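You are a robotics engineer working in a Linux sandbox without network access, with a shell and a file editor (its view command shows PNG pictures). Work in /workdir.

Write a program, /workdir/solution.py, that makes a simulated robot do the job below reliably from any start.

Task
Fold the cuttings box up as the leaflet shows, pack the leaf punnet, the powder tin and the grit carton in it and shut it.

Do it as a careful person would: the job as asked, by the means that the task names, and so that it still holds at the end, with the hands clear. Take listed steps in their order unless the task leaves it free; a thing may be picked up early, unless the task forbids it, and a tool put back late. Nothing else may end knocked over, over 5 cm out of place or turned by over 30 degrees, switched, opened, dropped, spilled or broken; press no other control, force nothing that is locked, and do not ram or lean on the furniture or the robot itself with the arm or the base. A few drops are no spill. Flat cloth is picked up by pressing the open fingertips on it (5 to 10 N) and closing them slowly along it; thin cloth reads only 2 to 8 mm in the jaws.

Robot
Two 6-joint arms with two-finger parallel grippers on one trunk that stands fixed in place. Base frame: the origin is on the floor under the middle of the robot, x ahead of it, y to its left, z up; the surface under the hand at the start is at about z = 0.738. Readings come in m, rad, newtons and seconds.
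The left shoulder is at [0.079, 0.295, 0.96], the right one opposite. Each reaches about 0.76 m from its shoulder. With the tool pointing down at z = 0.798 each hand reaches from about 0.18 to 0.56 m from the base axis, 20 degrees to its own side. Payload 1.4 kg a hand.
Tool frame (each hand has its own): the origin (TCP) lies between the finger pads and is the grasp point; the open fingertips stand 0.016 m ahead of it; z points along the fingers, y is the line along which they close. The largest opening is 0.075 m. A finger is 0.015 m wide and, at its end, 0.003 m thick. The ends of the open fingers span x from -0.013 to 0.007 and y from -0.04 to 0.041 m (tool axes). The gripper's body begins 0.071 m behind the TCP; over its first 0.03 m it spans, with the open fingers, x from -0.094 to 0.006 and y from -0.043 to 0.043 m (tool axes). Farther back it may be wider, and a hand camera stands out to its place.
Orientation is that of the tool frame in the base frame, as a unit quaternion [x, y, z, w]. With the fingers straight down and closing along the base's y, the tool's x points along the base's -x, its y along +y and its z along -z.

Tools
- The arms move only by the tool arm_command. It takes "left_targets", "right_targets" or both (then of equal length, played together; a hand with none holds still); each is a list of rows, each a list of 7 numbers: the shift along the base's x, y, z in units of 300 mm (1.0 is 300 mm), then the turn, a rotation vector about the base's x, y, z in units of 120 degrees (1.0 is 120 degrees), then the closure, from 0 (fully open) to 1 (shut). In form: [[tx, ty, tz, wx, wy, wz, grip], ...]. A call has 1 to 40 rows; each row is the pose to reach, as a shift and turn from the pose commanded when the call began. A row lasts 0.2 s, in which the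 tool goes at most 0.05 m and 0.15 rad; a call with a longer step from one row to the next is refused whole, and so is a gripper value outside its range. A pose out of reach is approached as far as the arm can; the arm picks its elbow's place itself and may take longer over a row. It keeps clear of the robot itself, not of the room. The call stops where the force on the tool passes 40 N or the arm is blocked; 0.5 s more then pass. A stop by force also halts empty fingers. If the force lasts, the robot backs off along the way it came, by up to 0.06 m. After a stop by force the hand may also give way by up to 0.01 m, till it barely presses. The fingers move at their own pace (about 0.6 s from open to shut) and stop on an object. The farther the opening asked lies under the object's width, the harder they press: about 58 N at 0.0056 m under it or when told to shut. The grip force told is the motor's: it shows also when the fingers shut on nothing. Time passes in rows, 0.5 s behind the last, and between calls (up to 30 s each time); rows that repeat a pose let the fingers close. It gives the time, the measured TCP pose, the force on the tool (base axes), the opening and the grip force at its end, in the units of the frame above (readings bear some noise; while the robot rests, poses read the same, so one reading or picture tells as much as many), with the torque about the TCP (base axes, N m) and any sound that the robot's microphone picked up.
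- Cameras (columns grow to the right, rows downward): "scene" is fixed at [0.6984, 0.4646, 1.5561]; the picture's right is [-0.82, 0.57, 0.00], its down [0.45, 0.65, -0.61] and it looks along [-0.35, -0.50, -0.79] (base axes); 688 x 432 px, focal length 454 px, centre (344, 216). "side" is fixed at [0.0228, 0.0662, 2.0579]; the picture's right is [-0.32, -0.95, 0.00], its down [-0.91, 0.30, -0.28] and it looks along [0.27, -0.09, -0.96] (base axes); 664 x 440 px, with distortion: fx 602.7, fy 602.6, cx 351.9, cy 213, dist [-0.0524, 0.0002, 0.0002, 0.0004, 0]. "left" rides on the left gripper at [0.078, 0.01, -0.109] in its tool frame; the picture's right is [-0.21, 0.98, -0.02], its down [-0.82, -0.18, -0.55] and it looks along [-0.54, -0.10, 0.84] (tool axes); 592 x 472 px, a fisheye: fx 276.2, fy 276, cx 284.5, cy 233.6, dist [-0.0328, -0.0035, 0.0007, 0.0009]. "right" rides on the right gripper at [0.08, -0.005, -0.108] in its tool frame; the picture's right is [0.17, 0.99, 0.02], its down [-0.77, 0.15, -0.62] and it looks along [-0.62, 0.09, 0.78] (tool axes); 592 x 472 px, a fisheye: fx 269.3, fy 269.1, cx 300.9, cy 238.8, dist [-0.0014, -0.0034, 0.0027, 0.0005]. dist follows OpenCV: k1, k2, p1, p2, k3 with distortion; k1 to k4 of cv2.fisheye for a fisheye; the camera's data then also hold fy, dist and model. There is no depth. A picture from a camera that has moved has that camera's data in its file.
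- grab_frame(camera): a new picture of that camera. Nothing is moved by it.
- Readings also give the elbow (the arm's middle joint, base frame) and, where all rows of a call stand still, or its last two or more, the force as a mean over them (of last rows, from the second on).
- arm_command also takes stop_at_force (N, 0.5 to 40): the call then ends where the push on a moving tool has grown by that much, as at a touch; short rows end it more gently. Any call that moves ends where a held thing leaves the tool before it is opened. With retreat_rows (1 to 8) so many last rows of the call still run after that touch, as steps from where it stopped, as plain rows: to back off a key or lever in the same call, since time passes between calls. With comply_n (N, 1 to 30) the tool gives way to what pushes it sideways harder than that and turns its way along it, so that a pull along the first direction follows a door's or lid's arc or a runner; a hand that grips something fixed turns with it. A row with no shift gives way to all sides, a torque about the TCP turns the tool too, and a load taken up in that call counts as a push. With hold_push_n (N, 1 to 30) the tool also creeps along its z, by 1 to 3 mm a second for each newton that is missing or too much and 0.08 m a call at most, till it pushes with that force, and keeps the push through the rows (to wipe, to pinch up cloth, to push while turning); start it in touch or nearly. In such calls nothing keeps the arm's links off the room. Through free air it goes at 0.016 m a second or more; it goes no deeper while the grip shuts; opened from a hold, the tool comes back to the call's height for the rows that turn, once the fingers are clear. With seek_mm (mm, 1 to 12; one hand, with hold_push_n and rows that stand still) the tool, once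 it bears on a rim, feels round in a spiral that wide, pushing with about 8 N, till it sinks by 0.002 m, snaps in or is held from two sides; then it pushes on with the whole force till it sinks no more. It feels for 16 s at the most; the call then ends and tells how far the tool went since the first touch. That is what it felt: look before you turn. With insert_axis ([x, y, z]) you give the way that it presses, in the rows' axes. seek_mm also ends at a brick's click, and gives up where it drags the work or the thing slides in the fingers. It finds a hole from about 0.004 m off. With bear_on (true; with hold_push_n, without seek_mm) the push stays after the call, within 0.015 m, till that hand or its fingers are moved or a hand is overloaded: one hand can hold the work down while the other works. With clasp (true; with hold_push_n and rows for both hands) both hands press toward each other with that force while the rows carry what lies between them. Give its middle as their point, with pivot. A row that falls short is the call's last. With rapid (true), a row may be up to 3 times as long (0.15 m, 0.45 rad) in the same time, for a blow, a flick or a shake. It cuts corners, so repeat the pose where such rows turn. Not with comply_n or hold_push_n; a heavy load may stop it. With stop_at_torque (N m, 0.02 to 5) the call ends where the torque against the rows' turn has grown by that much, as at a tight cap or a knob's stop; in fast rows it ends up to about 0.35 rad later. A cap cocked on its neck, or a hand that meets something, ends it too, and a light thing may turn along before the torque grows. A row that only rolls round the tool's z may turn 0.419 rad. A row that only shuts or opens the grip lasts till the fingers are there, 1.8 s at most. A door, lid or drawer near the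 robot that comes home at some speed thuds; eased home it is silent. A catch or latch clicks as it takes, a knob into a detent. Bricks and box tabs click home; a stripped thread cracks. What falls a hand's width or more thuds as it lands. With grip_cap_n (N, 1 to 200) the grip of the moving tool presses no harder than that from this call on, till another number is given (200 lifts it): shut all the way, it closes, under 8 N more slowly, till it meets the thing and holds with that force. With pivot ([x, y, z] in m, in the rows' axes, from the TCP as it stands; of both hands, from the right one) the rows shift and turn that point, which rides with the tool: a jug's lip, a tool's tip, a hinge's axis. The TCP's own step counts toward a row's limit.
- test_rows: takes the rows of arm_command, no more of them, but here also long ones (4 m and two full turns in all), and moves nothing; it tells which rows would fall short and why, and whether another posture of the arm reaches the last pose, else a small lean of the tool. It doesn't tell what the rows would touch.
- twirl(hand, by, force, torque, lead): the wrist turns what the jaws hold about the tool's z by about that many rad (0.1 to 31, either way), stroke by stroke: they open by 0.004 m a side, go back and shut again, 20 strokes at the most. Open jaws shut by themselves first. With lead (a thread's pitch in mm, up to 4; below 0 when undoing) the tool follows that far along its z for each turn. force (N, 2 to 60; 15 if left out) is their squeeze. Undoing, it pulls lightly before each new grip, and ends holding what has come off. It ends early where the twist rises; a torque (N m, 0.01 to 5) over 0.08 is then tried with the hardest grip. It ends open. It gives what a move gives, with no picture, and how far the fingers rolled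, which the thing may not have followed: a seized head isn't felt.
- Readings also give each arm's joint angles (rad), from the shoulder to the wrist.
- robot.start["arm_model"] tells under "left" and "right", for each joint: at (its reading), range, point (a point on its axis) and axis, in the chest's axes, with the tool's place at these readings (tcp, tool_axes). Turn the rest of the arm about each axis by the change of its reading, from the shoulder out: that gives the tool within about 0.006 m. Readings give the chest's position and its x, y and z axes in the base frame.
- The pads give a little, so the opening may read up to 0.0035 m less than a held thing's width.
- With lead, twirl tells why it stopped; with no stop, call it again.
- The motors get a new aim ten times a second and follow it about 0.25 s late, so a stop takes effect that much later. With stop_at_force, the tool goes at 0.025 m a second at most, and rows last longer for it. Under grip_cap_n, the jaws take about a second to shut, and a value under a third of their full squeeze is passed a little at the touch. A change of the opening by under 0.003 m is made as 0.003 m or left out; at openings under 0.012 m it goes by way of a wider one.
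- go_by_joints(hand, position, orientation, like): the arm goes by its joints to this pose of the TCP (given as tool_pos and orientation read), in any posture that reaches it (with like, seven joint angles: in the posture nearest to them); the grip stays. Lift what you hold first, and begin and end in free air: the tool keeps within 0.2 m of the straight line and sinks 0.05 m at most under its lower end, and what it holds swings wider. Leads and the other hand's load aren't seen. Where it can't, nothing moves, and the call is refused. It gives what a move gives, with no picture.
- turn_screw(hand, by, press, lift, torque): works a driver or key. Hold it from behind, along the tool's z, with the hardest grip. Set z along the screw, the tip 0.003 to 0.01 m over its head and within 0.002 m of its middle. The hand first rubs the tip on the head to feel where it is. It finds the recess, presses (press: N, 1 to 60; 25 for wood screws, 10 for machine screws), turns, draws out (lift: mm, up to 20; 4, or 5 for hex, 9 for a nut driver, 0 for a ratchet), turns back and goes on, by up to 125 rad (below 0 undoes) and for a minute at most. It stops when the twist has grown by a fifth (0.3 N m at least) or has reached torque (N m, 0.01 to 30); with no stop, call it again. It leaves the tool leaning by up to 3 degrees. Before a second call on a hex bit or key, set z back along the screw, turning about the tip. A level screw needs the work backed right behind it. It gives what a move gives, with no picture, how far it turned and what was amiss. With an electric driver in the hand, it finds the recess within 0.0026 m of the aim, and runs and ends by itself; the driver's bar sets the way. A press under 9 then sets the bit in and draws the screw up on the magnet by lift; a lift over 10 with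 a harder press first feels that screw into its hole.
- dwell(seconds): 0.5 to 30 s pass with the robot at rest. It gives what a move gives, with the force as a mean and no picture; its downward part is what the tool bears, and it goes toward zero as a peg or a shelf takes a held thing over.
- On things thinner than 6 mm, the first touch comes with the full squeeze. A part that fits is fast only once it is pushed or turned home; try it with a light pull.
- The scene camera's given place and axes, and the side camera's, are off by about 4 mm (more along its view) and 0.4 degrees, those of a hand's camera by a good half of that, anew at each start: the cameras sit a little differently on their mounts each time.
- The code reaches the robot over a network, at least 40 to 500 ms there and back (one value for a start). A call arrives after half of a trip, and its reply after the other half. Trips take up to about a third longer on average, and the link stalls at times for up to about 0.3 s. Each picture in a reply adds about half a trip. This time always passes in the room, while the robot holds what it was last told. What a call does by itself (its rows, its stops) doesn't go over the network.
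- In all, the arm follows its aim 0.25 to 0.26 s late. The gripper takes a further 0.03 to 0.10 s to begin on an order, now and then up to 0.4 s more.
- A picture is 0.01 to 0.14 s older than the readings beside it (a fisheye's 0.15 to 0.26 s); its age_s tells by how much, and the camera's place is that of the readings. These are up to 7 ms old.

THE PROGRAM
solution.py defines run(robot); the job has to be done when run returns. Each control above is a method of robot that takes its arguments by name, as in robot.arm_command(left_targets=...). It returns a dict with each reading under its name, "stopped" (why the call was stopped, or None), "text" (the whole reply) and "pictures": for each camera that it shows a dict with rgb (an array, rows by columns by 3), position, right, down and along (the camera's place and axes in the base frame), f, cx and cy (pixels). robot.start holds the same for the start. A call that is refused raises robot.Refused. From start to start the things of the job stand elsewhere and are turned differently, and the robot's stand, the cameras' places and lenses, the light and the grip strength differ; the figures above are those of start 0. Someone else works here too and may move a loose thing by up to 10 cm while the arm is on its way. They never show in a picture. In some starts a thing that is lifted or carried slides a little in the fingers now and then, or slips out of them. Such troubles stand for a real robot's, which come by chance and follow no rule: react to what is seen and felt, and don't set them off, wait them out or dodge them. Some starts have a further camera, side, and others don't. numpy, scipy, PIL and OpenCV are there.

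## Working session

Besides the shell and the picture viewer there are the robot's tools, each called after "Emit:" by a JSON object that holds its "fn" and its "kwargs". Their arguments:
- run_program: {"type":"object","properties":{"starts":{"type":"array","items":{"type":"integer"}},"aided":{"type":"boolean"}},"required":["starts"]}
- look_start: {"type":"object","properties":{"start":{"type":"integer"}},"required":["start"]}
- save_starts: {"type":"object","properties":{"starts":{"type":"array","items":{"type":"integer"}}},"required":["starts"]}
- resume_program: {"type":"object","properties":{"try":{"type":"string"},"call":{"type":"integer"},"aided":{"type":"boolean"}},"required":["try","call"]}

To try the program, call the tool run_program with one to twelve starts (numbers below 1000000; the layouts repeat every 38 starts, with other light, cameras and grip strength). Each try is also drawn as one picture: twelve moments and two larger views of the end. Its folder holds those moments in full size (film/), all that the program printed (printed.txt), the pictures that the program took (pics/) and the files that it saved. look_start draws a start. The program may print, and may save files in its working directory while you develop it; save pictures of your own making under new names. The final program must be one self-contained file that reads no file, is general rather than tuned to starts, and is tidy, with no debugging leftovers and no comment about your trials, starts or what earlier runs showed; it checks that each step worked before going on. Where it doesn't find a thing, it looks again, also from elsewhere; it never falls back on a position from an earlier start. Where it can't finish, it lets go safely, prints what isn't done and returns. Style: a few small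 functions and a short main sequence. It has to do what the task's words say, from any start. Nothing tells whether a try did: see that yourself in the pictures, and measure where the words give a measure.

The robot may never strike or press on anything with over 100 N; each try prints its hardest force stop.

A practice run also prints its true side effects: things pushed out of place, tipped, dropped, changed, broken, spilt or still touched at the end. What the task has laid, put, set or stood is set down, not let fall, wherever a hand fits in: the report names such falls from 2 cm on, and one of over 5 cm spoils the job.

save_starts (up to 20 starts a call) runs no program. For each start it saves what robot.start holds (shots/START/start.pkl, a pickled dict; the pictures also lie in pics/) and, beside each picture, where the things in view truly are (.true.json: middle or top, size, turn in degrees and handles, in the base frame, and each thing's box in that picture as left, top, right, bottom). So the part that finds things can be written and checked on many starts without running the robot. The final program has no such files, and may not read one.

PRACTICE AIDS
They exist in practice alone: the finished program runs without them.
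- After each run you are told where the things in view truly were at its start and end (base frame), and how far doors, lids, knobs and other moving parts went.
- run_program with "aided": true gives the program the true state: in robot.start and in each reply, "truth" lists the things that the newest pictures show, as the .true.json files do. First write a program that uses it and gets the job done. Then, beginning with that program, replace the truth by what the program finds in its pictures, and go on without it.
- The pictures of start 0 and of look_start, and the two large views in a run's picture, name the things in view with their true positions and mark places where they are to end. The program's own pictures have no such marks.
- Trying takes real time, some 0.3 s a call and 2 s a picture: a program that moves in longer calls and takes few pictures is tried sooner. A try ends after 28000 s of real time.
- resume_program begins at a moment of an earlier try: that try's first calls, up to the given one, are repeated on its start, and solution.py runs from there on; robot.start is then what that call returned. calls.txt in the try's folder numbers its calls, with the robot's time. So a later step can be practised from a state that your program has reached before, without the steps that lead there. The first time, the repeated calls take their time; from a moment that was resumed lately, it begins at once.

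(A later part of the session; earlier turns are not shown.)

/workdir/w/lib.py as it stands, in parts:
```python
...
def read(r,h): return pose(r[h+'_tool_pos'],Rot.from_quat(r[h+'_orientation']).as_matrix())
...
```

Emit:
{"fn": "run_program", "kwargs": {"starts": [520,522,523,527,529,530,531,532], "aided": true}}

```text
start 520: the program ran to its end; ended at 1103 s after 404 calls; force stops 0; side effects: none; picture: runs/094_start520/film.png
truly, at the start (base frame, m): cuttings box middle [0.518, -0.207, 0.739], turned 5.0 degrees; leaf punnet middle [0.462, -0.489, 0.747], turned -137.0 degrees; cuttings box inside top [0.518, -0.205, 0.74], turned 5.0 degrees; powder tin middle [0.611, 0.247, 0.748], turned -114.0 degrees; grit carton middle [0.502, 0.27, 0.747], turned -45.0 degrees; cuttings box left side middle [0.411, -0.215, 0.739], turned to -0.0 degrees (shut 90.0, open 0.0); cuttings box left back ear middle [0.404, -0.121, 0.739], turned to 0.0 degrees (shut 90.0, open 0.0); cuttings box left front ear middle [0.419, -0.31, 0.739], turned to -0.0 degrees (shut 90.0, open 0.0); cuttings box left lid wing middle [0.407, -0.028, 0.739], turned to 0.0 degrees (shut 90.0, open 0.0); cuttings box back wall middle [0.51, -0.112, 0.739], turned to -0.0 degrees (shut 90.0, open 0.0); cuttings box front wall middle [0.525, -0.301, 0.739], turned to -0.0 degrees (shut 90.0, open 0.0); cuttings box lid middle [0.503, -0.023, 0.739], turned to 0.0 degrees (shut 90.0, open 0.0); cuttings box wall top middle [0.528, -0.33, 0.739], turned to -0.0 degrees (shut 90.0, open 0.0); cuttings box inner wall middle [0.53, -0.358, 0.739], turned to -0.0 degrees (shut 90.0, open 0.0); cuttings box lid flap middle [0.496, 0.062, 0.739], turned to 0.0 degrees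 (shut 90.0, open 0.0); cuttings box right side middle [0.625, -0.198, 0.739], turned to -0.0 degrees (shut 90.0, open 0.0)
truly, at the end (base frame, m): cuttings box middle [0.41, -0.045, 0.739], turned 1.0 degrees; leaf punnet middle [0.444, -0.044, 0.75], turned -90.0 degrees; cuttings box inside top [0.41, -0.043, 0.74], turned 1.0 degrees; powder tin middle [0.377, -0.014, 0.751], turned 163.0 degrees; grit carton middle [0.378, -0.067, 0.75], turned 0.0 degrees; cuttings box wall top middle [0.411, -0.111, 0.79], turned to 86.7 degrees (shut 90.0, open 0.0); cuttings box left front ear middle [0.359, -0.111, 0.764], turned to 89.6 degrees (shut 90.0, open 0.0); cuttings box front wall middle [0.411, -0.114, 0.764], turned to 89.4 degrees (shut 90.0, open 0.0); cuttings box inner wall middle [0.411, -0.107, 0.765], turned to 92.5 degrees (shut 90.0, open 0.0); cuttings box lid flap middle [0.411, -0.103, 0.763], turned to 85.1 degrees (shut 90.0, open 0.0); cuttings box right front ear middle [0.463, -0.11, 0.764], turned to 89.6 degrees (shut 90.0, open 0.0); cuttings box left side middle [0.329, -0.046, 0.764], turned to 89.7 degrees (shut 90.0, open 0.0); cuttings box lid middle [0.41, -0.038, 0.787], turned to 94.6 degrees (shut 90.0, open 0.0); cuttings box left lid wing middle [0.333, -0.041, 0.768], turned to 89.9 degrees (shut 90.0, open 0.0); cuttings box back wall middle [0.41, 0.025, 0.764], turned to 87.7 degrees (shut 90.0, open 0.0); cuttings box left back ear middle [0.357, 0.021, 0.764], turned to 89.5 degrees (shut 90.0, open 0.0)
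truly, parts that move: cuttings box left side turns from 90 (shut) to 0 (open) degrees: -0 at the start, -0.3 to 157.9 on the way, 89.7 at the end; cuttings box left back ear turns from 90 (shut) to 0 (open) degrees: 0 at the start, -69.1 to 143 on the way, 89.5 at the end; cuttings box left front ear turns from 90 (shut) to 0 (open) degrees: -0 at the start, -69.1 to 142.6 on the way, 89.6 at the end; cuttings box left lid wing turns from 90 (shut) to 0 (open) degrees: 0 at the start, -0.6 to 172 on the way, 89.9 at the end; cuttings box back wall turns from 90 (shut) to 0 (open) degrees: -0 at the start, -2.5 to 90.5 on the way, 87.7 at the end; cuttings box front wall turns from 90 (shut) to 0 (open) degrees: -0 at the start, -0.1 to 90.5 on the way, 89.4 at the end; cuttings box lid turns from 90 (shut) to 0 (open) degrees: 0 at the start, -0.9 to 94.8 on the way, 94.6 at the end; cuttings box wall top turns from 90 (shut) to 0 (open) degrees: -0 at the start, -0 to 97.5 on the way, 86.7 at the end
The box is folded, packed and shut.

start 522: the program ran to its end; ended at 1051 s after 408 calls; force stops 0; side effects: none; picture: runs/094_start522/film.png
truly, at the start (base frame, m): cuttings box middle [0.471, 0.107, 0.737], turned 167.0 degrees; leaf punnet middle [0.379, 0.304, 0.746], turned 21.0 degrees; cuttings box inside top [0.47, 0.105, 0.739], turned 167.0 degrees; powder tin middle [0.552, 0.447, 0.746], turned 114.0 degrees; grit carton middle [0.455, -0.226, 0.745], turned 27.0 degrees; cuttings box right lid wing middle [0.335, -0.054, 0.737], turned to 0.0 degrees (shut 90.0, open 0.0); cuttings box right front ear middle [0.387, 0.223, 0.737], turned to -0.0 degrees (shut 90.0, open 0.0); cuttings box right back ear middle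 [0.345, 0.039, 0.737], turned to 0.0 degrees (shut 90.0, open 0.0); cuttings box right side middle [0.366, 0.131, 0.737], turned to -0.0 degrees (shut 90.0, open 0.0); cuttings box wall top middle [0.498, 0.227, 0.737], turned to -0.0 degrees (shut 90.0, open 0.0); cuttings box inner wall middle [0.505, 0.255, 0.737], turned to -0.0 degrees (shut 90.0, open 0.0); cuttings box front wall middle [0.492, 0.199, 0.737], turned to -0.0 degrees (shut 90.0, open 0.0); cuttings box lid middle [0.43, -0.073, 0.737], turned to -0.0 degrees (shut 90.0, open 0.0); cuttings box back wall middle [0.449, 0.014, 0.737], turned to -0.0 degrees (shut 90.0, open 0.0); cuttings box lid flap middle [0.411, -0.156, 0.737], turned to 0.0 degrees (shut 90.0, open 0.0); cuttings box left lid wing middle [0.523, -0.097, 0.737], turned to 0.0 degrees (shut 90.0, open 0.0)
truly, at the end (base frame, m): cuttings box middle [0.42, 0.059, 0.737], turned -179.0 degrees; leaf punnet middle [0.454, 0.055, 0.749], turned -88.0 degrees; cuttings box inside top [0.42, 0.057, 0.739], turned -179.0 degrees; powder tin middle [0.383, 0.086, 0.749], turned 12.0 degrees; grit carton middle [0.388, 0.03, 0.748], turned 1.0 degrees; cuttings box wall top middle [0.418, 0.125, 0.788], turned to 86.9 degrees (shut 90.0, open 0.0); cuttings box right front ear middle [0.366, 0.123, 0.763], turned to 89.6 degrees (shut 90.0, open 0.0); cuttings box front wall middle [0.418, 0.128, 0.763], turned to 89.4 degrees (shut 90.0, open 0.0); cuttings box inner wall middle [0.418, 0.121, 0.763], turned to 92.3 degrees (shut 90.0, open 0.0); cuttings box lid flap middle [0.418, 0.116, 0.761], turned to 84.6 degrees (shut 90.0, open 0.0); cuttings box left front ear middle [0.471, 0.126, 0.763], turned to 89.6 degrees (shut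 90.0, open 0.0); cuttings box right side middle [0.338, 0.057, 0.763], turned to 89.8 degrees (shut 90.0, open 0.0); cuttings box lid middle [0.42, 0.052, 0.785], turned to 95.1 degrees (shut 90.0, open 0.0); cuttings box right lid wing middle [0.343, 0.052, 0.766], turned to 89.9 degrees (shut 90.0, open 0.0); cuttings box left side middle [0.501, 0.061, 0.763], turned to 89.8 degrees (shut 90.0, open 0.0); cuttings box left lid wing middle [0.495, 0.055, 0.766], turned to 95.5 degrees (shut 90.0, open 0.0)
truly, parts that move: cuttings box right lid wing turns from 90 (shut) to 0 (open) degrees: 0 at the start, 0 to 172 on the way, 89.9 at the end; cuttings box right front ear turns from 90 (shut) to 0 (open) degrees: -0 at the start, -71.5 to 142.7 on the way, 89.6 at the end; cuttings box right back ear turns from 90 (shut) to 0 (open) degrees: 0 at the start, -71.4 to 142.7 on the way, 89.5 at the end; cuttings box right side turns from 90 (shut) to 0 (open) degrees: -0 at the start, -0 to 158.7 on the way, 89.8 at the end; cuttings box wall top turns from 90 (shut) to 0 (open) degrees: -0 at the start, -0 to 97.4 on the way, 86.9 at the end; cuttings box inner wall turns from 90 (shut) to 0 (open) degrees: -0 at the start, -0 to 112.1 on the way, 92.3 at the end; cuttings box front wall turns from 90 (shut) to 0 (open) degrees: -0 at the start, -0.1 to 90.5 on the way, 89.4 at the end; cuttings box lid turns from 90 (shut) to 0 (open) degrees: -0 at the start, -0.9 to 95.1 on the way, 95.1 at the end
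The box is folded, packed and shut.

start 523: the program ran to its end; ended at 1004 s after 394 calls; force stops 0; side effects: none; picture: runs/094_start523/film.png
truly, at the start (base frame, m): cuttings box middle [0.404, 0.09, 0.732], turned 118.0 degrees; leaf punnet middle [0.314, 0.231, 0.741], turned -163.0 degrees; cuttings box inside top [0.402, 0.089, 0.733], turned 118.0 degrees; powder tin middle [0.439, 0.278, 0.74], turned -8.0 degrees; grit carton middle [0.398, -0.414, 0.741], turned 55.0 degrees; cuttings box left lid wing middle [0.282, -0.082, 0.732], turned to 0.0 degrees (shut 90.0, open 0.0); cuttings box lid middle [0.241, 0.005, 0.732], turned to -0.0 degrees (shut 90.0, open 0.0); cuttings box right side middle [0.354, 0.185, 0.732], turned to 0.0 degrees (shut 90.0, open 0.0); cuttings box lid flap middle [0.165, -0.035, 0.732], turned to -0.0 degrees (shut 90.0, open 0.0); cuttings box left back ear middle [0.37, -0.048, 0.732], turned to 0.0 degrees (shut 90.0, open 0.0); cuttings box right back ear middle [0.271, 0.141, 0.732], turned to 0.0 degrees (shut 90.0, open 0.0); cuttings box back wall middle [0.32, 0.046, 0.732], turned to -0.0 degrees (shut 90.0, open 0.0); cuttings box right front ear middle [0.438, 0.229, 0.732], turned to -0.0 degrees (shut 90.0, open 0.0); cuttings box right lid wing middle [0.193, 0.088, 0.732], turned to 0.0 degrees (shut 90.0, open 0.0); cuttings box left side middle [0.454, -0.005, 0.732], turned to -0.0 degrees (shut 90.0, open 0.0); cuttings box front wall middle [0.488, 0.134, 0.732], turned to -0.0 degrees (shut 90.0, open 0.0)
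truly, at the end (base frame, m): cuttings box middle [0.377, 0.048, 0.732], turned -179.0 degrees; leaf punnet middle [0.412, 0.043, 0.744], turned 91.0 degrees; cuttings box inside top [0.377, 0.046, 0.733], turned -179.0 degrees; powder tin middle [0.345, 0.075, 0.743], turned -94.0 degrees; grit carton middle [0.344, 0.02, 0.744], turned 1.0 degrees; cuttings box wall top middle [0.376, 0.114, 0.783], turned to 87.7 degrees (shut 90.0, open 0.0); cuttings box front wall middle [0.376, 0.117, 0.758], turned to 89.4 degrees (shut 90.0, open 0.0); cuttings box right front ear middle [0.324, 0.113, 0.758], turned to 89.6 degrees (shut 90.0, open 0.0); cuttings box inner wall middle [0.376, 0.11, 0.758], turned to 91.5 degrees (shut 90.0, open 0.0); cuttings box lid flap middle [0.376, 0.105, 0.757], turned to 85.4 degrees (shut 90.0, open 0.0); cuttings box left front ear middle [0.428, 0.115, 0.758], turned to 89.6 degrees (shut 90.0, open 0.0); cuttings box lid middle [0.377, 0.041, 0.781], turned to 94.4 degrees (shut 90.0, open 0.0); cuttings box right side middle [0.296, 0.046, 0.758], turned to 89.7 degrees (shut 90.0, open 0.0); cuttings box right lid wing middle [0.301, 0.042, 0.761], turned to 90.5 degrees (shut 90.0, open 0.0); cuttings box left side middle [0.459, 0.049, 0.758], turned to 89.7 degrees (shut 90.0, open 0.0); cuttings box left lid wing middle [0.453, 0.044, 0.762], turned to 95.2 degrees (shut 90.0, open 0.0)
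truly, parts that move: cuttings box left lid wing turns from 90 (shut) to 0 (open) degrees: 0 at the start, 0 to 172 on the way, 95.2 at the end; cuttings box lid turns from 90 (shut) to 0 (open) degrees: -0 at the start, -0.8 to 94.4 on the way, 94.4 at the end; cuttings box right side turns from 90 (shut) to 0 (open) degrees: 0 at the start, 0 to 158.2 on the way, 89.7 at the end; cuttings box lid flap turns from 90 (shut) to 0 (open) degrees: -0 at the start, -0 to 134.1 on the way, 85.4 at the end; cuttings box left back ear turns from 90 (shut) to 0 (open) degrees: 0 at the start, -27.9 to 142.9 on the way, 89.5 at the end; cuttings box right back ear turns from 90 (shut) to 0 (open) degrees: 0 at the start, -70 to 143 on the way, 89.5 at the end; cuttings box back wall turns from 90 (shut) to 0 (open) degrees: -0 at the start, -0.6 to 90.5 on the way, 88.2 at the end; cuttings box right front ear turns from 90 (shut) to 0 (open) degrees: -0 at the start, -70.1 to 142.9 on the way, 89.6 at the end
The box is folded, packed and shut.

start 527: the program ran to its end; ended at 1062 s after 432 calls; force stops 0; side effects: none; picture: runs/094_start527/film.png
truly, at the start (base frame, m): cuttings box middle [0.477, -0.219, 0.748], turned -31.0 degrees; leaf punnet middle [0.479, 0.185, 0.757], turned 150.0 degrees; cuttings box inside top [0.477, -0.218, 0.75], turned -31.0 degrees; powder tin middle [0.319, -0.499, 0.757], turned 99.0 degrees; grit carton middle [0.372, 0.317, 0.757], turned 125.0 degrees; cuttings box left front ear middle [0.336, -0.245, 0.748], turned to -0.0 degrees (shut 90.0, open 0.0); cuttings box left side middle [0.385, -0.163, 0.748], turned to -0.0 degrees (shut 90.0, open 0.0); cuttings box front wall middle [0.427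, -0.3, 0.748], turned to -0.0 degrees (shut 90.0, open 0.0); cuttings box wall top middle [0.412, -0.325, 0.748], turned to -0.0 degrees (shut 90.0, open 0.0); cuttings box inner wall middle [0.397, -0.349, 0.748], turned to -0.0 degrees (shut 90.0, open 0.0); cuttings box left back ear middle [0.435, -0.083, 0.748], turned to 0.0 degrees (shut 90.0, open 0.0); cuttings box left lid wing middle [0.492, -0.01, 0.748], turned to 0.0 degrees (shut 90.0, open 0.0); cuttings box back wall middle [0.526, -0.139, 0.748], turned to -0.0 degrees (shut 90.0, open 0.0); cuttings box right front ear middle [0.518, -0.356, 0.748], turned to -0.0 degrees (shut 90.0, open 0.0); cuttings box right side middle [0.568, -0.275, 0.748], turned to -0.0 degrees (shut 90.0, open 0.0); cuttings box lid middle [0.573, -0.062, 0.748], turned to 0.0 degrees (shut 90.0, open 0.0)
truly, at the end (base frame, m): cuttings box middle [0.376, -0.043, 0.748], turned 0.0 degrees; leaf punnet middle [0.41, -0.039, 0.76], turned 91.0 degrees; powder tin middle [0.344, -0.07, 0.76], turned -133.0 degrees; grit carton middle [0.341, -0.017, 0.76], turned -180.0 degrees; cuttings box wall top middle [0.376, -0.109, 0.799], turned to 86.5 degrees (shut 90.0, open 0.0); cuttings box front wall middle [0.376, -0.113, 0.774], turned to 89.4 degrees (shut 90.0, open 0.0); cuttings box left front ear middle [0.324, -0.11, 0.774], turned to 89.6 degrees (shut 90.0, open 0.0); cuttings box inner wall middle [0.376, -0.106, 0.774], turned to 92.7 degrees (shut 90.0, open 0.0); cuttings box lid flap middle [0.376, -0.101, 0.774], turned to 85.7 degrees (shut 90.0, open 0.0); cuttings box right front ear middle [0.428, -0.109, 0.774], turned to 89.6 degrees (shut 90.0, open 0.0); cuttings box lid middle [0.376, -0.036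, 0.797], turned to 94.1 degrees (shut 90.0, open 0.0); cuttings box left side middle [0.294, -0.044, 0.774], turned to 89.6 degrees (shut 90.0, open 0.0); cuttings box left lid wing middle [0.299, -0.039, 0.778], turned to 90.3 degrees (shut 90.0, open 0.0); cuttings box back wall middle [0.375, 0.027, 0.774], turned to 87.6 degrees (shut 90.0, open 0.0); cuttings box right side middle [0.457, -0.043, 0.774], turned to 89.6 degrees (shut 90.0, open 0.0); cuttings box right lid wing middle [0.451, -0.038, 0.778], turned to 94.9 degrees (shut 90.0, open 0.0)
truly, parts that move: cuttings box left front ear turns from 90 (shut) to 0 (open) degrees: -0 at the start, -58.2 to 143.3 on the way, 89.6 at the end; cuttings box left side turns from 90 (shut) to 0 (open) degrees: -0 at the start, -0 to 154.7 on the way, 89.6 at the end; cuttings box front wall turns from 90 (shut) to 0 (open) degrees: -0 at the start, -0.1 to 90.5 on the way, 89.4 at the end; cuttings box wall top turns from 90 (shut) to 0 (open) degrees: -0 at the start, -0.1 to 96.9 on the way, 86.5 at the end; cuttings box inner wall turns from 90 (shut) to 0 (open) degrees: -0 at the start, -0 to 115.6 on the way, 92.7 at the end; cuttings box left back ear turns from 90 (shut) to 0 (open) degrees: 0 at the start, -58.1 to 143.1 on the way, 89.5 at the end; cuttings box left lid wing turns from 90 (shut) to 0 (open) degrees: 0 at the start, 0 to 172 on the way, 90.3 at the end; cuttings box back wall turns from 90 (shut) to 0 (open) degrees: -0 at the start, -2.6 to 90.5 on the way, 87.6 at the end
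The box is folded, packed and shut.

start 529: the program ran to its end; ended at 1090 s after 416 calls; force stops 0; side effects: none; picture: runs/094_start529/film.png
truly, at the start (base frame, m): cuttings box middle [0.521, -0.132, 0.74], turned 30.0 degrees; leaf punnet middle [0.52, -0.411, 0.749], turned -152.0 degrees; cuttings box inside top [0.52, -0.13, 0.741], turned 30.0 degrees; powder tin middle [0.295, 0.063, 0.749], turned -131.0 degrees; grit carton middle [0.36, 0.26, 0.748], turned 63.0 degrees; cuttings box lid flap middle [0.386, 0.101, 0.74], turned to 0.0 degrees (shut 90.0, open 0.0); cuttings box left lid wing middle [0.343, -0.018, 0.74], turned to 0.0 degrees (shut 90.0, open 0.0); cuttings box lid middle [0.428, 0.027, 0.74], turned to 0.0 degrees (shut 90.0, open 0.0); cuttings box right lid wing middle [0.51, 0.078, 0.74], turned to 0.0 degrees (shut 90.0, open 0.0); cuttings box left back ear middle [0.381, -0.104, 0.74], turned to 0.0 degrees (shut 90.0, open 0.0); cuttings box back wall middle [0.473, -0.05, 0.74], turned to -0.0 degrees (shut 90.0, open 0.0); cuttings box left side middle [0.428, -0.186, 0.74], turned to -0.0 degrees (shut 90.0, open 0.0); cuttings box right back ear middle [0.566, 0.003, 0.74], turned to 0.0 degrees (shut 90.0, open 0.0); cuttings box left front ear middle [0.476, -0.268, 0.74], turned to -0.0 degrees (shut 90.0, open 0.0); cuttings box front wall middle [0.568, -0.214, 0.74], turned to -0.0 degrees (shut 90.0, open 0.0); cuttings box wall top middle [0.583, -0.239, 0.74], turned to -0.0 degrees (shut 90.0, open 0.0)
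truly, at the end (base frame, m): cuttings box middle [0.381, -0.045, 0.74], turned -1.0 degrees; leaf punnet middle [0.415, -0.042, 0.752], turned -89.0 degrees; cuttings box inside top [0.381, -0.044, 0.741], turned -1.0 degrees; powder tin middle [0.349, -0.015, 0.752], turned -173.0 degrees; grit carton middle [0.348, -0.066, 0.751], turned 0.0 degrees; cuttings box wall top middle [0.38, -0.111, 0.791], turned to 87.5 degrees (shut 90.0, open 0.0); cuttings box front wall middle [0.38, -0.115, 0.765], turned to 89.4 degrees (shut 90.0, open 0.0); cuttings box left front ear middle [0.328, -0.111, 0.765], turned to 89.6 degrees (shut 90.0, open 0.0); cuttings box inner wall middle [0.381, -0.108, 0.766], turned to 91.7 degrees (shut 90.0, open 0.0); cuttings box lid flap middle [0.381, -0.103, 0.765], turned to 85.5 degrees (shut 90.0, open 0.0); cuttings box right front ear middle [0.433, -0.112, 0.765], turned to 89.6 degrees (shut 90.0, open 0.0); cuttings box lid middle [0.381, -0.038, 0.789], turned to 94.2 degrees (shut 90.0, open 0.0); cuttings box left side middle [0.299, -0.045, 0.765], turned to 89.7 degrees (shut 90.0, open 0.0); cuttings box left lid wing middle [0.304, -0.04, 0.769], turned to 90.0 degrees (shut 90.0, open 0.0); cuttings box right side middle [0.463, -0.046, 0.765], turned to 89.7 degrees (shut 90.0, open 0.0); cuttings box right lid wing middle [0.456, -0.041, 0.769], turned to 95.4 degrees (shut 90.0, open 0.0)
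truly, parts that move: cuttings box lid flap turns from 90 (shut) to 0 (open) degrees: 0 at the start, 0 to 136 on the way, 85.5 at the end; cuttings box left lid wing turns from 90 (shut) to 0 (open) degrees: 0 at the start, 0 to 172 on the way, 90 at the end; cuttings box lid turns from 90 (shut) to 0 (open) degrees: 0 at the start, -1 to 94.3 on the way, 94.2 at the end; cuttings box right lid wing turns from 90 (shut) to 0 (open) degrees: 0 at the start, 0 to 172 on the way, 95.4 at the end; cuttings box left back ear turns from 90 (shut) to 0 (open) degrees: 0 at the start, -68.2 to 142.8 on the way, 89.5 at the end; cuttings box back wall turns from 90 (shut) to 0 (open) degrees: -0 at the start, -1.9 to 90.5 on the way, 87.7 at the end; cuttings box left side turns from 90 (shut) to 0 (open) degrees: -0 at the start, -0 to 157.7 on the way, 89.7 at the end; cuttings box right back ear turns from 90 (shut) to 0 (open) degrees: 0 at the start, -27.9 to 143.3 on the way, 89.5 at the end
The box is folded, packed and shut.

start 530: the program ran to its end; ended at 1102 s after 425 calls; force stops 0; side effects: none; picture: runs/094_start530/film.png
truly, at the start (base frame, m): cuttings box middle [0.45, -0.024, 0.751], turned 43.0 degrees; leaf punnet middle [0.434, 0.347, 0.76], turned 147.0 degrees; cuttings box inside top [0.449, -0.023, 0.753], turned 43.0 degrees; powder tin middle [0.311, -0.272, 0.76], turned 28.0 degrees; grit carton middle [0.362, 0.253, 0.759], turned -13.0 degrees; cuttings box lid flap middle [0.267, 0.173, 0.751], turned to 0.0 degrees (shut 90.0, open 0.0); cuttings box lid middle [0.325, 0.111, 0.751], turned to 0.0 degrees (shut 90.0, open 0.0); cuttings box left back ear middle [0.308, -0.028, 0.751], turned to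 0.0 degrees (shut 90.0, open 0.0); cuttings box right lid wing middle [0.393, 0.178, 0.751], turned to 0.0 degrees (shut 90.0, open 0.0); cuttings box left lid wing middle [0.252, 0.047, 0.751], turned to 0.0 degrees (shut 90.0, open 0.0); cuttings box left side middle [0.372, -0.097, 0.751], turned to -0.0 degrees (shut 90.0, open 0.0); cuttings box back wall middle [0.386, 0.045, 0.751], turned to -0.0 degrees (shut 90.0, open 0.0); cuttings box right back ear middle [0.464, 0.118, 0.751], turned to 0.0 degrees (shut 90.0, open 0.0); cuttings box left front ear middle [0.437, -0.167, 0.751], turned to -0.0 degrees (shut 90.0, open 0.0); cuttings box right side middle [0.529, 0.049, 0.751], turned to -0.0 degrees (shut 90.0, open 0.0); cuttings box front wall middle [0.515, -0.094, 0.751], turned to -0.0 degrees (shut 90.0, open 0.0)
truly, at the end (base frame, m): cuttings box middle [0.383, -0.045, 0.751], turned -1.0 degrees; leaf punnet middle [0.42, -0.046, 0.763], turned 88.0 degrees; cuttings box inside top [0.383, -0.043, 0.753], turned -1.0 degrees; powder tin middle [0.35, -0.071, 0.763], turned 110.0 degrees; grit carton middle [0.344, -0.016, 0.762], turned -1.0 degrees; cuttings box wall top middle [0.382, -0.111, 0.803], turned to 85.5 degrees (shut 90.0, open 0.0); cuttings box front wall middle [0.382, -0.115, 0.777], turned to 89.4 degrees (shut 90.0, open 0.0); cuttings box left front ear middle [0.33, -0.11, 0.777], turned to 89.6 degrees (shut 90.0, open 0.0); cuttings box inner wall middle [0.382, -0.107, 0.778], turned to 93.6 degrees (shut 90.0, open 0.0); cuttings box lid flap middle [0.382, -0.103, 0.777], turned to 85.6 degrees (shut 90.0, open 0.0); cuttings box right front ear middle [0.435, -0.112, 0.777], turned to 89.6 degrees (shut 90.0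, open 0.0); cuttings box lid middle [0.384, -0.038, 0.8], turned to 94.1 degrees (shut 90.0, open 0.0); cuttings box left side middle [0.302, -0.044, 0.777], turned to 89.7 degrees (shut 90.0, open 0.0); cuttings box left lid wing middle [0.306, -0.039, 0.781], turned to 89.9 degrees (shut 90.0, open 0.0); cuttings box right side middle [0.465, -0.047, 0.777], turned to 89.7 degrees (shut 90.0, open 0.0); cuttings box right lid wing middle [0.459, -0.042, 0.781], turned to 95.2 degrees (shut 90.0, open 0.0)
truly, parts that move: cuttings box lid flap turns from 90 (shut) to 0 (open) degrees: 0 at the start, 0 to 137.2 on the way, 85.6 at the end; cuttings box lid turns from 90 (shut) to 0 (open) degrees: 0 at the start, -0.9 to 94.1 on the way, 94.1 at the end; cuttings box left back ear turns from 90 (shut) to 0 (open) degrees: 0 at the start, -69.2 to 142.5 on the way, 89.5 at the end; cuttings box right lid wing turns from 90 (shut) to 0 (open) degrees: 0 at the start, 0 to 172 on the way, 95.2 at the end; cuttings box left lid wing turns from 90 (shut) to 0 (open) degrees: 0 at the start, 0 to 172 on the way, 89.9 at the end; cuttings box left side turns from 90 (shut) to 0 (open) degrees: -0 at the start, -0 to 158 on the way, 89.7 at the end; cuttings box back wall turns from 90 (shut) to 0 (open) degrees: -0 at the start, -0.9 to 90.5 on the way, 87.6 at the end; cuttings box right back ear turns from 90 (shut) to 0 (open) degrees: 0 at the start, -70.8 to 142.8 on the way, 89.5 at the end
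The box is folded, packed and shut.

start 531: the program ran to its end; ended at 952 s after 381 calls; force stops 0; side effects: none; picture: runs/094_start531/film.png
truly, at the start (base frame, m): cuttings box middle [0.396, -0.005, 0.744], turned 141.0 degrees; leaf punnet middle [0.262, 0.27, 0.753], turned -132.0 degrees; cuttings box inside top [0.395, -0.006, 0.745], turned 141.0 degrees; powder tin middle [0.412, -0.409, 0.753], turned -28.0 degrees; grit carton middle [0.451, 0.335, 0.752], turned -150.0 degrees; cuttings box right front ear middle [0.374, 0.137, 0.744], turned to -0.0 degrees (shut 90.0, open 0.0); cuttings box right side middle [0.314, 0.063, 0.744], turned to -0.0 degrees (shut 90.0, open 0.0); cuttings box lid middle [0.279, -0.147, 0.744], turned to 0.0 degrees (shut 90.0, open 0.0); cuttings box back wall middle [0.336, -0.078, 0.744], turned to -0.0 degrees (shut 90.0, open 0.0); cuttings box left lid wing middle [0.352, -0.21, 0.744], turned to 0.0 degrees (shut 90.0, open 0.0); cuttings box left back ear middle [0.419, -0.146, 0.744], turned to 0.0 degrees (shut 90.0, open 0.0); cuttings box right lid wing middle [0.203, -0.088, 0.744], turned to 0.0 degrees (shut 90.0, open 0.0); cuttings box lid flap middle [0.225, -0.213, 0.744], turned to 0.0 degrees (shut 90.0, open 0.0); cuttings box right back ear middle [0.254, -0.01, 0.744], turned to 0.0 degrees (shut 90.0, open 0.0); cuttings box front wall middle [0.457, 0.068, 0.744], turned to -0.0 degrees (shut 90.0, open 0.0); cuttings box wall top middle [0.475, 0.091, 0.744], turned to -0.0 degrees (shut 90.0, open 0.0)
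truly, at the end (base frame, m): cuttings box middle [0.377, 0.047, 0.744], turned -179.0 degrees; leaf punnet middle [0.407, 0.043, 0.756], turned 90.0 degrees; cuttings box inside top [0.378, 0.045, 0.745], turned -179.0 degrees; grit carton middle [0.343, 0.067, 0.755], turned -179.0 degrees; cuttings box wall top middle [0.377, 0.113, 0.795], turned to 87.5 degrees (shut 90.0, open 0.0); cuttings box front wall middle [0.377, 0.116, 0.769], turned to 89.4 degrees (shut 90.0, open 0.0); cuttings box right front ear middle [0.324, 0.112, 0.769], turned to 89.6 degrees (shut 90.0, open 0.0); cuttings box inner wall middle [0.377, 0.109, 0.77], turned to 91.6 degrees (shut 90.0, open 0.0); cuttings box lid flap middle [0.377, 0.105, 0.769], turned to 85.4 degrees (shut 90.0, open 0.0); cuttings box left front ear middle [0.429, 0.113, 0.769], turned to 89.6 degrees (shut 90.0, open 0.0); cuttings box lid middle [0.378, 0.04, 0.792], turned to 94.3 degrees (shut 90.0, open 0.0); cuttings box right side middle [0.296, 0.046, 0.769], turned to 89.7 degrees (shut 90.0, open 0.0); cuttings box right lid wing middle [0.3, 0.041, 0.773], turned to 89.6 degrees (shut 90.0, open 0.0); cuttings box left side middle [0.459, 0.048, 0.769], turned to 89.7 degrees (shut 90.0, open 0.0); cuttings box left lid wing middle [0.453, 0.043, 0.773], turned to 95.0 degrees (shut 90.0, open 0.0); cuttings box back wall middle [0.378, -0.023, 0.769], turned to 87.7 degrees (shut 90.0, open 0.0)
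truly, parts that move: cuttings box right front ear turns from 90 (shut) to 0 (open) degrees: -0 at the start, -69.6 to 142.8 on the way, 89.6 at the end; cuttings box right side turns from 90 (shut) to 0 (open) degrees: -0 at the start, -0 to 158.1 on the way, 89.7 at the end; cuttings box lid turns from 90 (shut) to 0 (open) degrees: 0 at the start, -1.1 to 94.3 on the way, 94.3 at the end; cuttings box back wall turns from 90 (shut) to 0 (open) degrees: -0 at the start, -0.9 to 90.5 on the way, 87.7 at the end; cuttings box left lid wing turns from 90 (shut) to 0 (open) degrees: 0 at the start, 0 to 172 on the way, 95 at the end; cuttings box left back ear turns from 90 (shut) to 0 (open) degrees: 0 at the start, -27.9 to 143.3 on the way, 90.2 at the end; cuttings box right lid wing turns from 90 (shut) to 0 (open) degrees: 0 at the start, 0 to 172 on the way, 89.6 at the end; cuttings box lid flap turns from 90 (shut) to 0 (open) degrees: 0 at the start, 0 to 134 on the way, 85.4 at the end
The box is folded, packed and shut.

start 532: the program ran to its end; ended at 1058 s after 419 calls; force stops 0; side effects: none; picture: runs/094_start532/film.png
truly, at the start (base frame, m): cuttings box middle [0.387, 0.072, 0.739], turned -174.0 degrees; leaf punnet middle [0.358, -0.304, 0.748], turned 26.0 degrees; cuttings box inside top [0.387, 0.07, 0.741], turned -174.0 degrees; powder tin middle [0.362, 0.353, 0.748], turned -54.0 degrees; grit carton middle [0.577, 0.16, 0.748], turned -134.0 degrees; cuttings box right lid wing middle [0.311, -0.124, 0.739], turned to 0.0 degrees (shut 90.0, open 0.0); cuttings box right back ear middle [0.29, -0.033, 0.739], turned to 0.0 degrees (shut 90.0, open 0.0); cuttings box lid middle [0.406, -0.111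, 0.739], turned to -0.0 degrees (shut 90.0, open 0.0); cuttings box back wall middle [0.397, -0.022, 0.739], turned to -0.0 degrees (shut 90.0, open 0.0); cuttings box lid flap middle [0.415, -0.196, 0.739], turned to 0.0 degrees (shut 90.0, open 0.0); cuttings box inner wall middle [0.371, 0.223, 0.739], turned to -0.0 degrees (shut 90.0, open 0.0); cuttings box wall top middle [0.374, 0.195, 0.739], turned to -0.0 degrees (shut 90.0, open 0.0); cuttings box front wall middle [0.377, 0.166, 0.739], turned to -0.0 degrees (shut 90.0, open 0.0); cuttings box right side middle [0.28, 0.061, 0.739], turned to -0.0 degrees (shut 90.0, open 0.0); cuttings box right front ear middle [0.27, 0.155, 0.739], turned to -0.0 degrees (shut 90.0, open 0.0); cuttings box left lid wing middle [0.502, -0.104, 0.739], turned to 0.0 degrees (shut 90.0, open 0.0)
truly, at the end (base frame, m): cuttings box middle [0.373, 0.048, 0.739], turned 180.0 degrees; leaf punnet middle [0.407, 0.041, 0.751], turned 89.0 degrees; cuttings box inside top [0.373, 0.046, 0.741], turned 180.0 degrees; powder tin middle [0.342, 0.074, 0.751], turned -141.0 degrees; grit carton middle [0.342, 0.022, 0.751], turned 179.0 degrees; cuttings box wall top middle [0.373, 0.114, 0.79], turned to 87.2 degrees (shut 90.0, open 0.0); cuttings box front wall middle [0.373, 0.117, 0.765], turned to 89.4 degrees (shut 90.0, open 0.0); cuttings box right front ear middle [0.321, 0.114, 0.765], turned to 89.6 degrees (shut 90.0, open 0.0); cuttings box inner wall middle [0.373, 0.11, 0.765], turned to 92.0 degrees (shut 90.0, open 0.0); cuttings box lid flap middle [0.373, 0.106, 0.765], turned to 85.4 degrees (shut 90.0, open 0.0); cuttings box left front ear middle [0.426, 0.113, 0.765], turned to 89.6 degrees (shut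 90.0, open 0.0); cuttings box lid middle [0.373, 0.041, 0.788], turned to 94.3 degrees (shut 90.0, open 0.0); cuttings box right side middle [0.291, 0.049, 0.765], turned to 89.7 degrees (shut 90.0, open 0.0); cuttings box right lid wing middle [0.296, 0.044, 0.769], turned to 90.1 degrees (shut 90.0, open 0.0); cuttings box left side middle [0.454, 0.047, 0.765], turned to 89.7 degrees (shut 90.0, open 0.0); cuttings box left lid wing middle [0.448, 0.043, 0.769], turned to 94.9 degrees (shut 90.0, open 0.0)
truly, parts that move: cuttings box right lid wing turns from 90 (shut) to 0 (open) degrees: 0 at the start, 0 to 172 on the way, 90.1 at the end; cuttings box right back ear turns from 90 (shut) to 0 (open) degrees: 0 at the start, -69.6 to 142.7 on the way, 89.5 at the end; cuttings box lid turns from 90 (shut) to 0 (open) degrees: -0 at the start, -0.8 to 94.4 on the way, 94.3 at the end; cuttings box back wall turns from 90 (shut) to 0 (open) degrees: -0 at the start, -1.3 to 90.5 on the way, 87.7 at the end; cuttings box lid flap turns from 90 (shut) to 0 (open) degrees: 0 at the start, 0 to 134.1 on the way, 85.4 at the end; cuttings box inner wall turns from 90 (shut) to 0 (open) degrees: -0 at the start, -0.1 to 115.3 on the way, 92 at the end; cuttings box wall top turns from 90 (shut) to 0 (open) degrees: -0 at the start, -0 to 97.5 on the way, 87.2 at the end; cuttings box front wall turns from 90 (shut) to 0 (open) degrees: -0 at the start, -0.1 to 90.5 on the way, 89.4 at the end
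The box is folded, packed and shut.
```

```bash
cd /workdir; ./sm 094
```

```text
start520 layin@0:sddL sides@108:L ears@139:LL front@175:L wings@213:L packi@253:rrrL back@364:L END The box is folded, packed and shut.
start522 layin@0:sdL sides@109:L ears@141:LL front@177:L wings@216:L packi@257:rrrL back@368:L END The box is folded, packed and shut.
start523 layin@0:sdL sides@98:L ears@129:LL front@165:L wings@203:L packi@243:rrrL back@354:L END The box is folded, packed and shut.
start527 layin@0:ssddL sides@122:L ears@153:LL front@189:L wings@227:LL packi@281:rrrL back@392:L END The box is folded, packed and shut.
start529 layin@0:sddL sides@120:L ears@151:LL front@187:L wings@225:L packi@265:rrrL back@376:L END The box is folded, packed and shut.
start530 layin@0:sdL sides@98:L ears@129:LL front@165:L wings@203:L packi@243:rsrrL back@385:L END The box is folded, packed and shut.
start531 layin@0:sdL sides@85:L ears@116:LL front@152:L wings@190:L packi@230:rrrL back@341:L END The box is folded, packed and shut.
start532 layin@0:sdL sides@97:L ears@128:LL front@164:L wings@202:L packi@242:rrsrL back@379:L END The box is folded, packed and shut.
```

```bash
cd /workdir && ./mk; cp w/main.py solution.py && wc solution.py && python -c "import ast;ast.parse(open('solution.py').read())" && grep -n "open(\|import \|truth\|dev\." solution.py | head -30
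```

```text
 1303  8009 61969 solution.py
7:import re
8:from collections import namedtuple
9:from contextlib import suppress
11:import cv2
12:import numpy as np
13:from numpy.linalg import inv, norm
14:from scipy.optimize import least_squares, lsq_linear
15:from scipy.spatial.transform import Rotation
```

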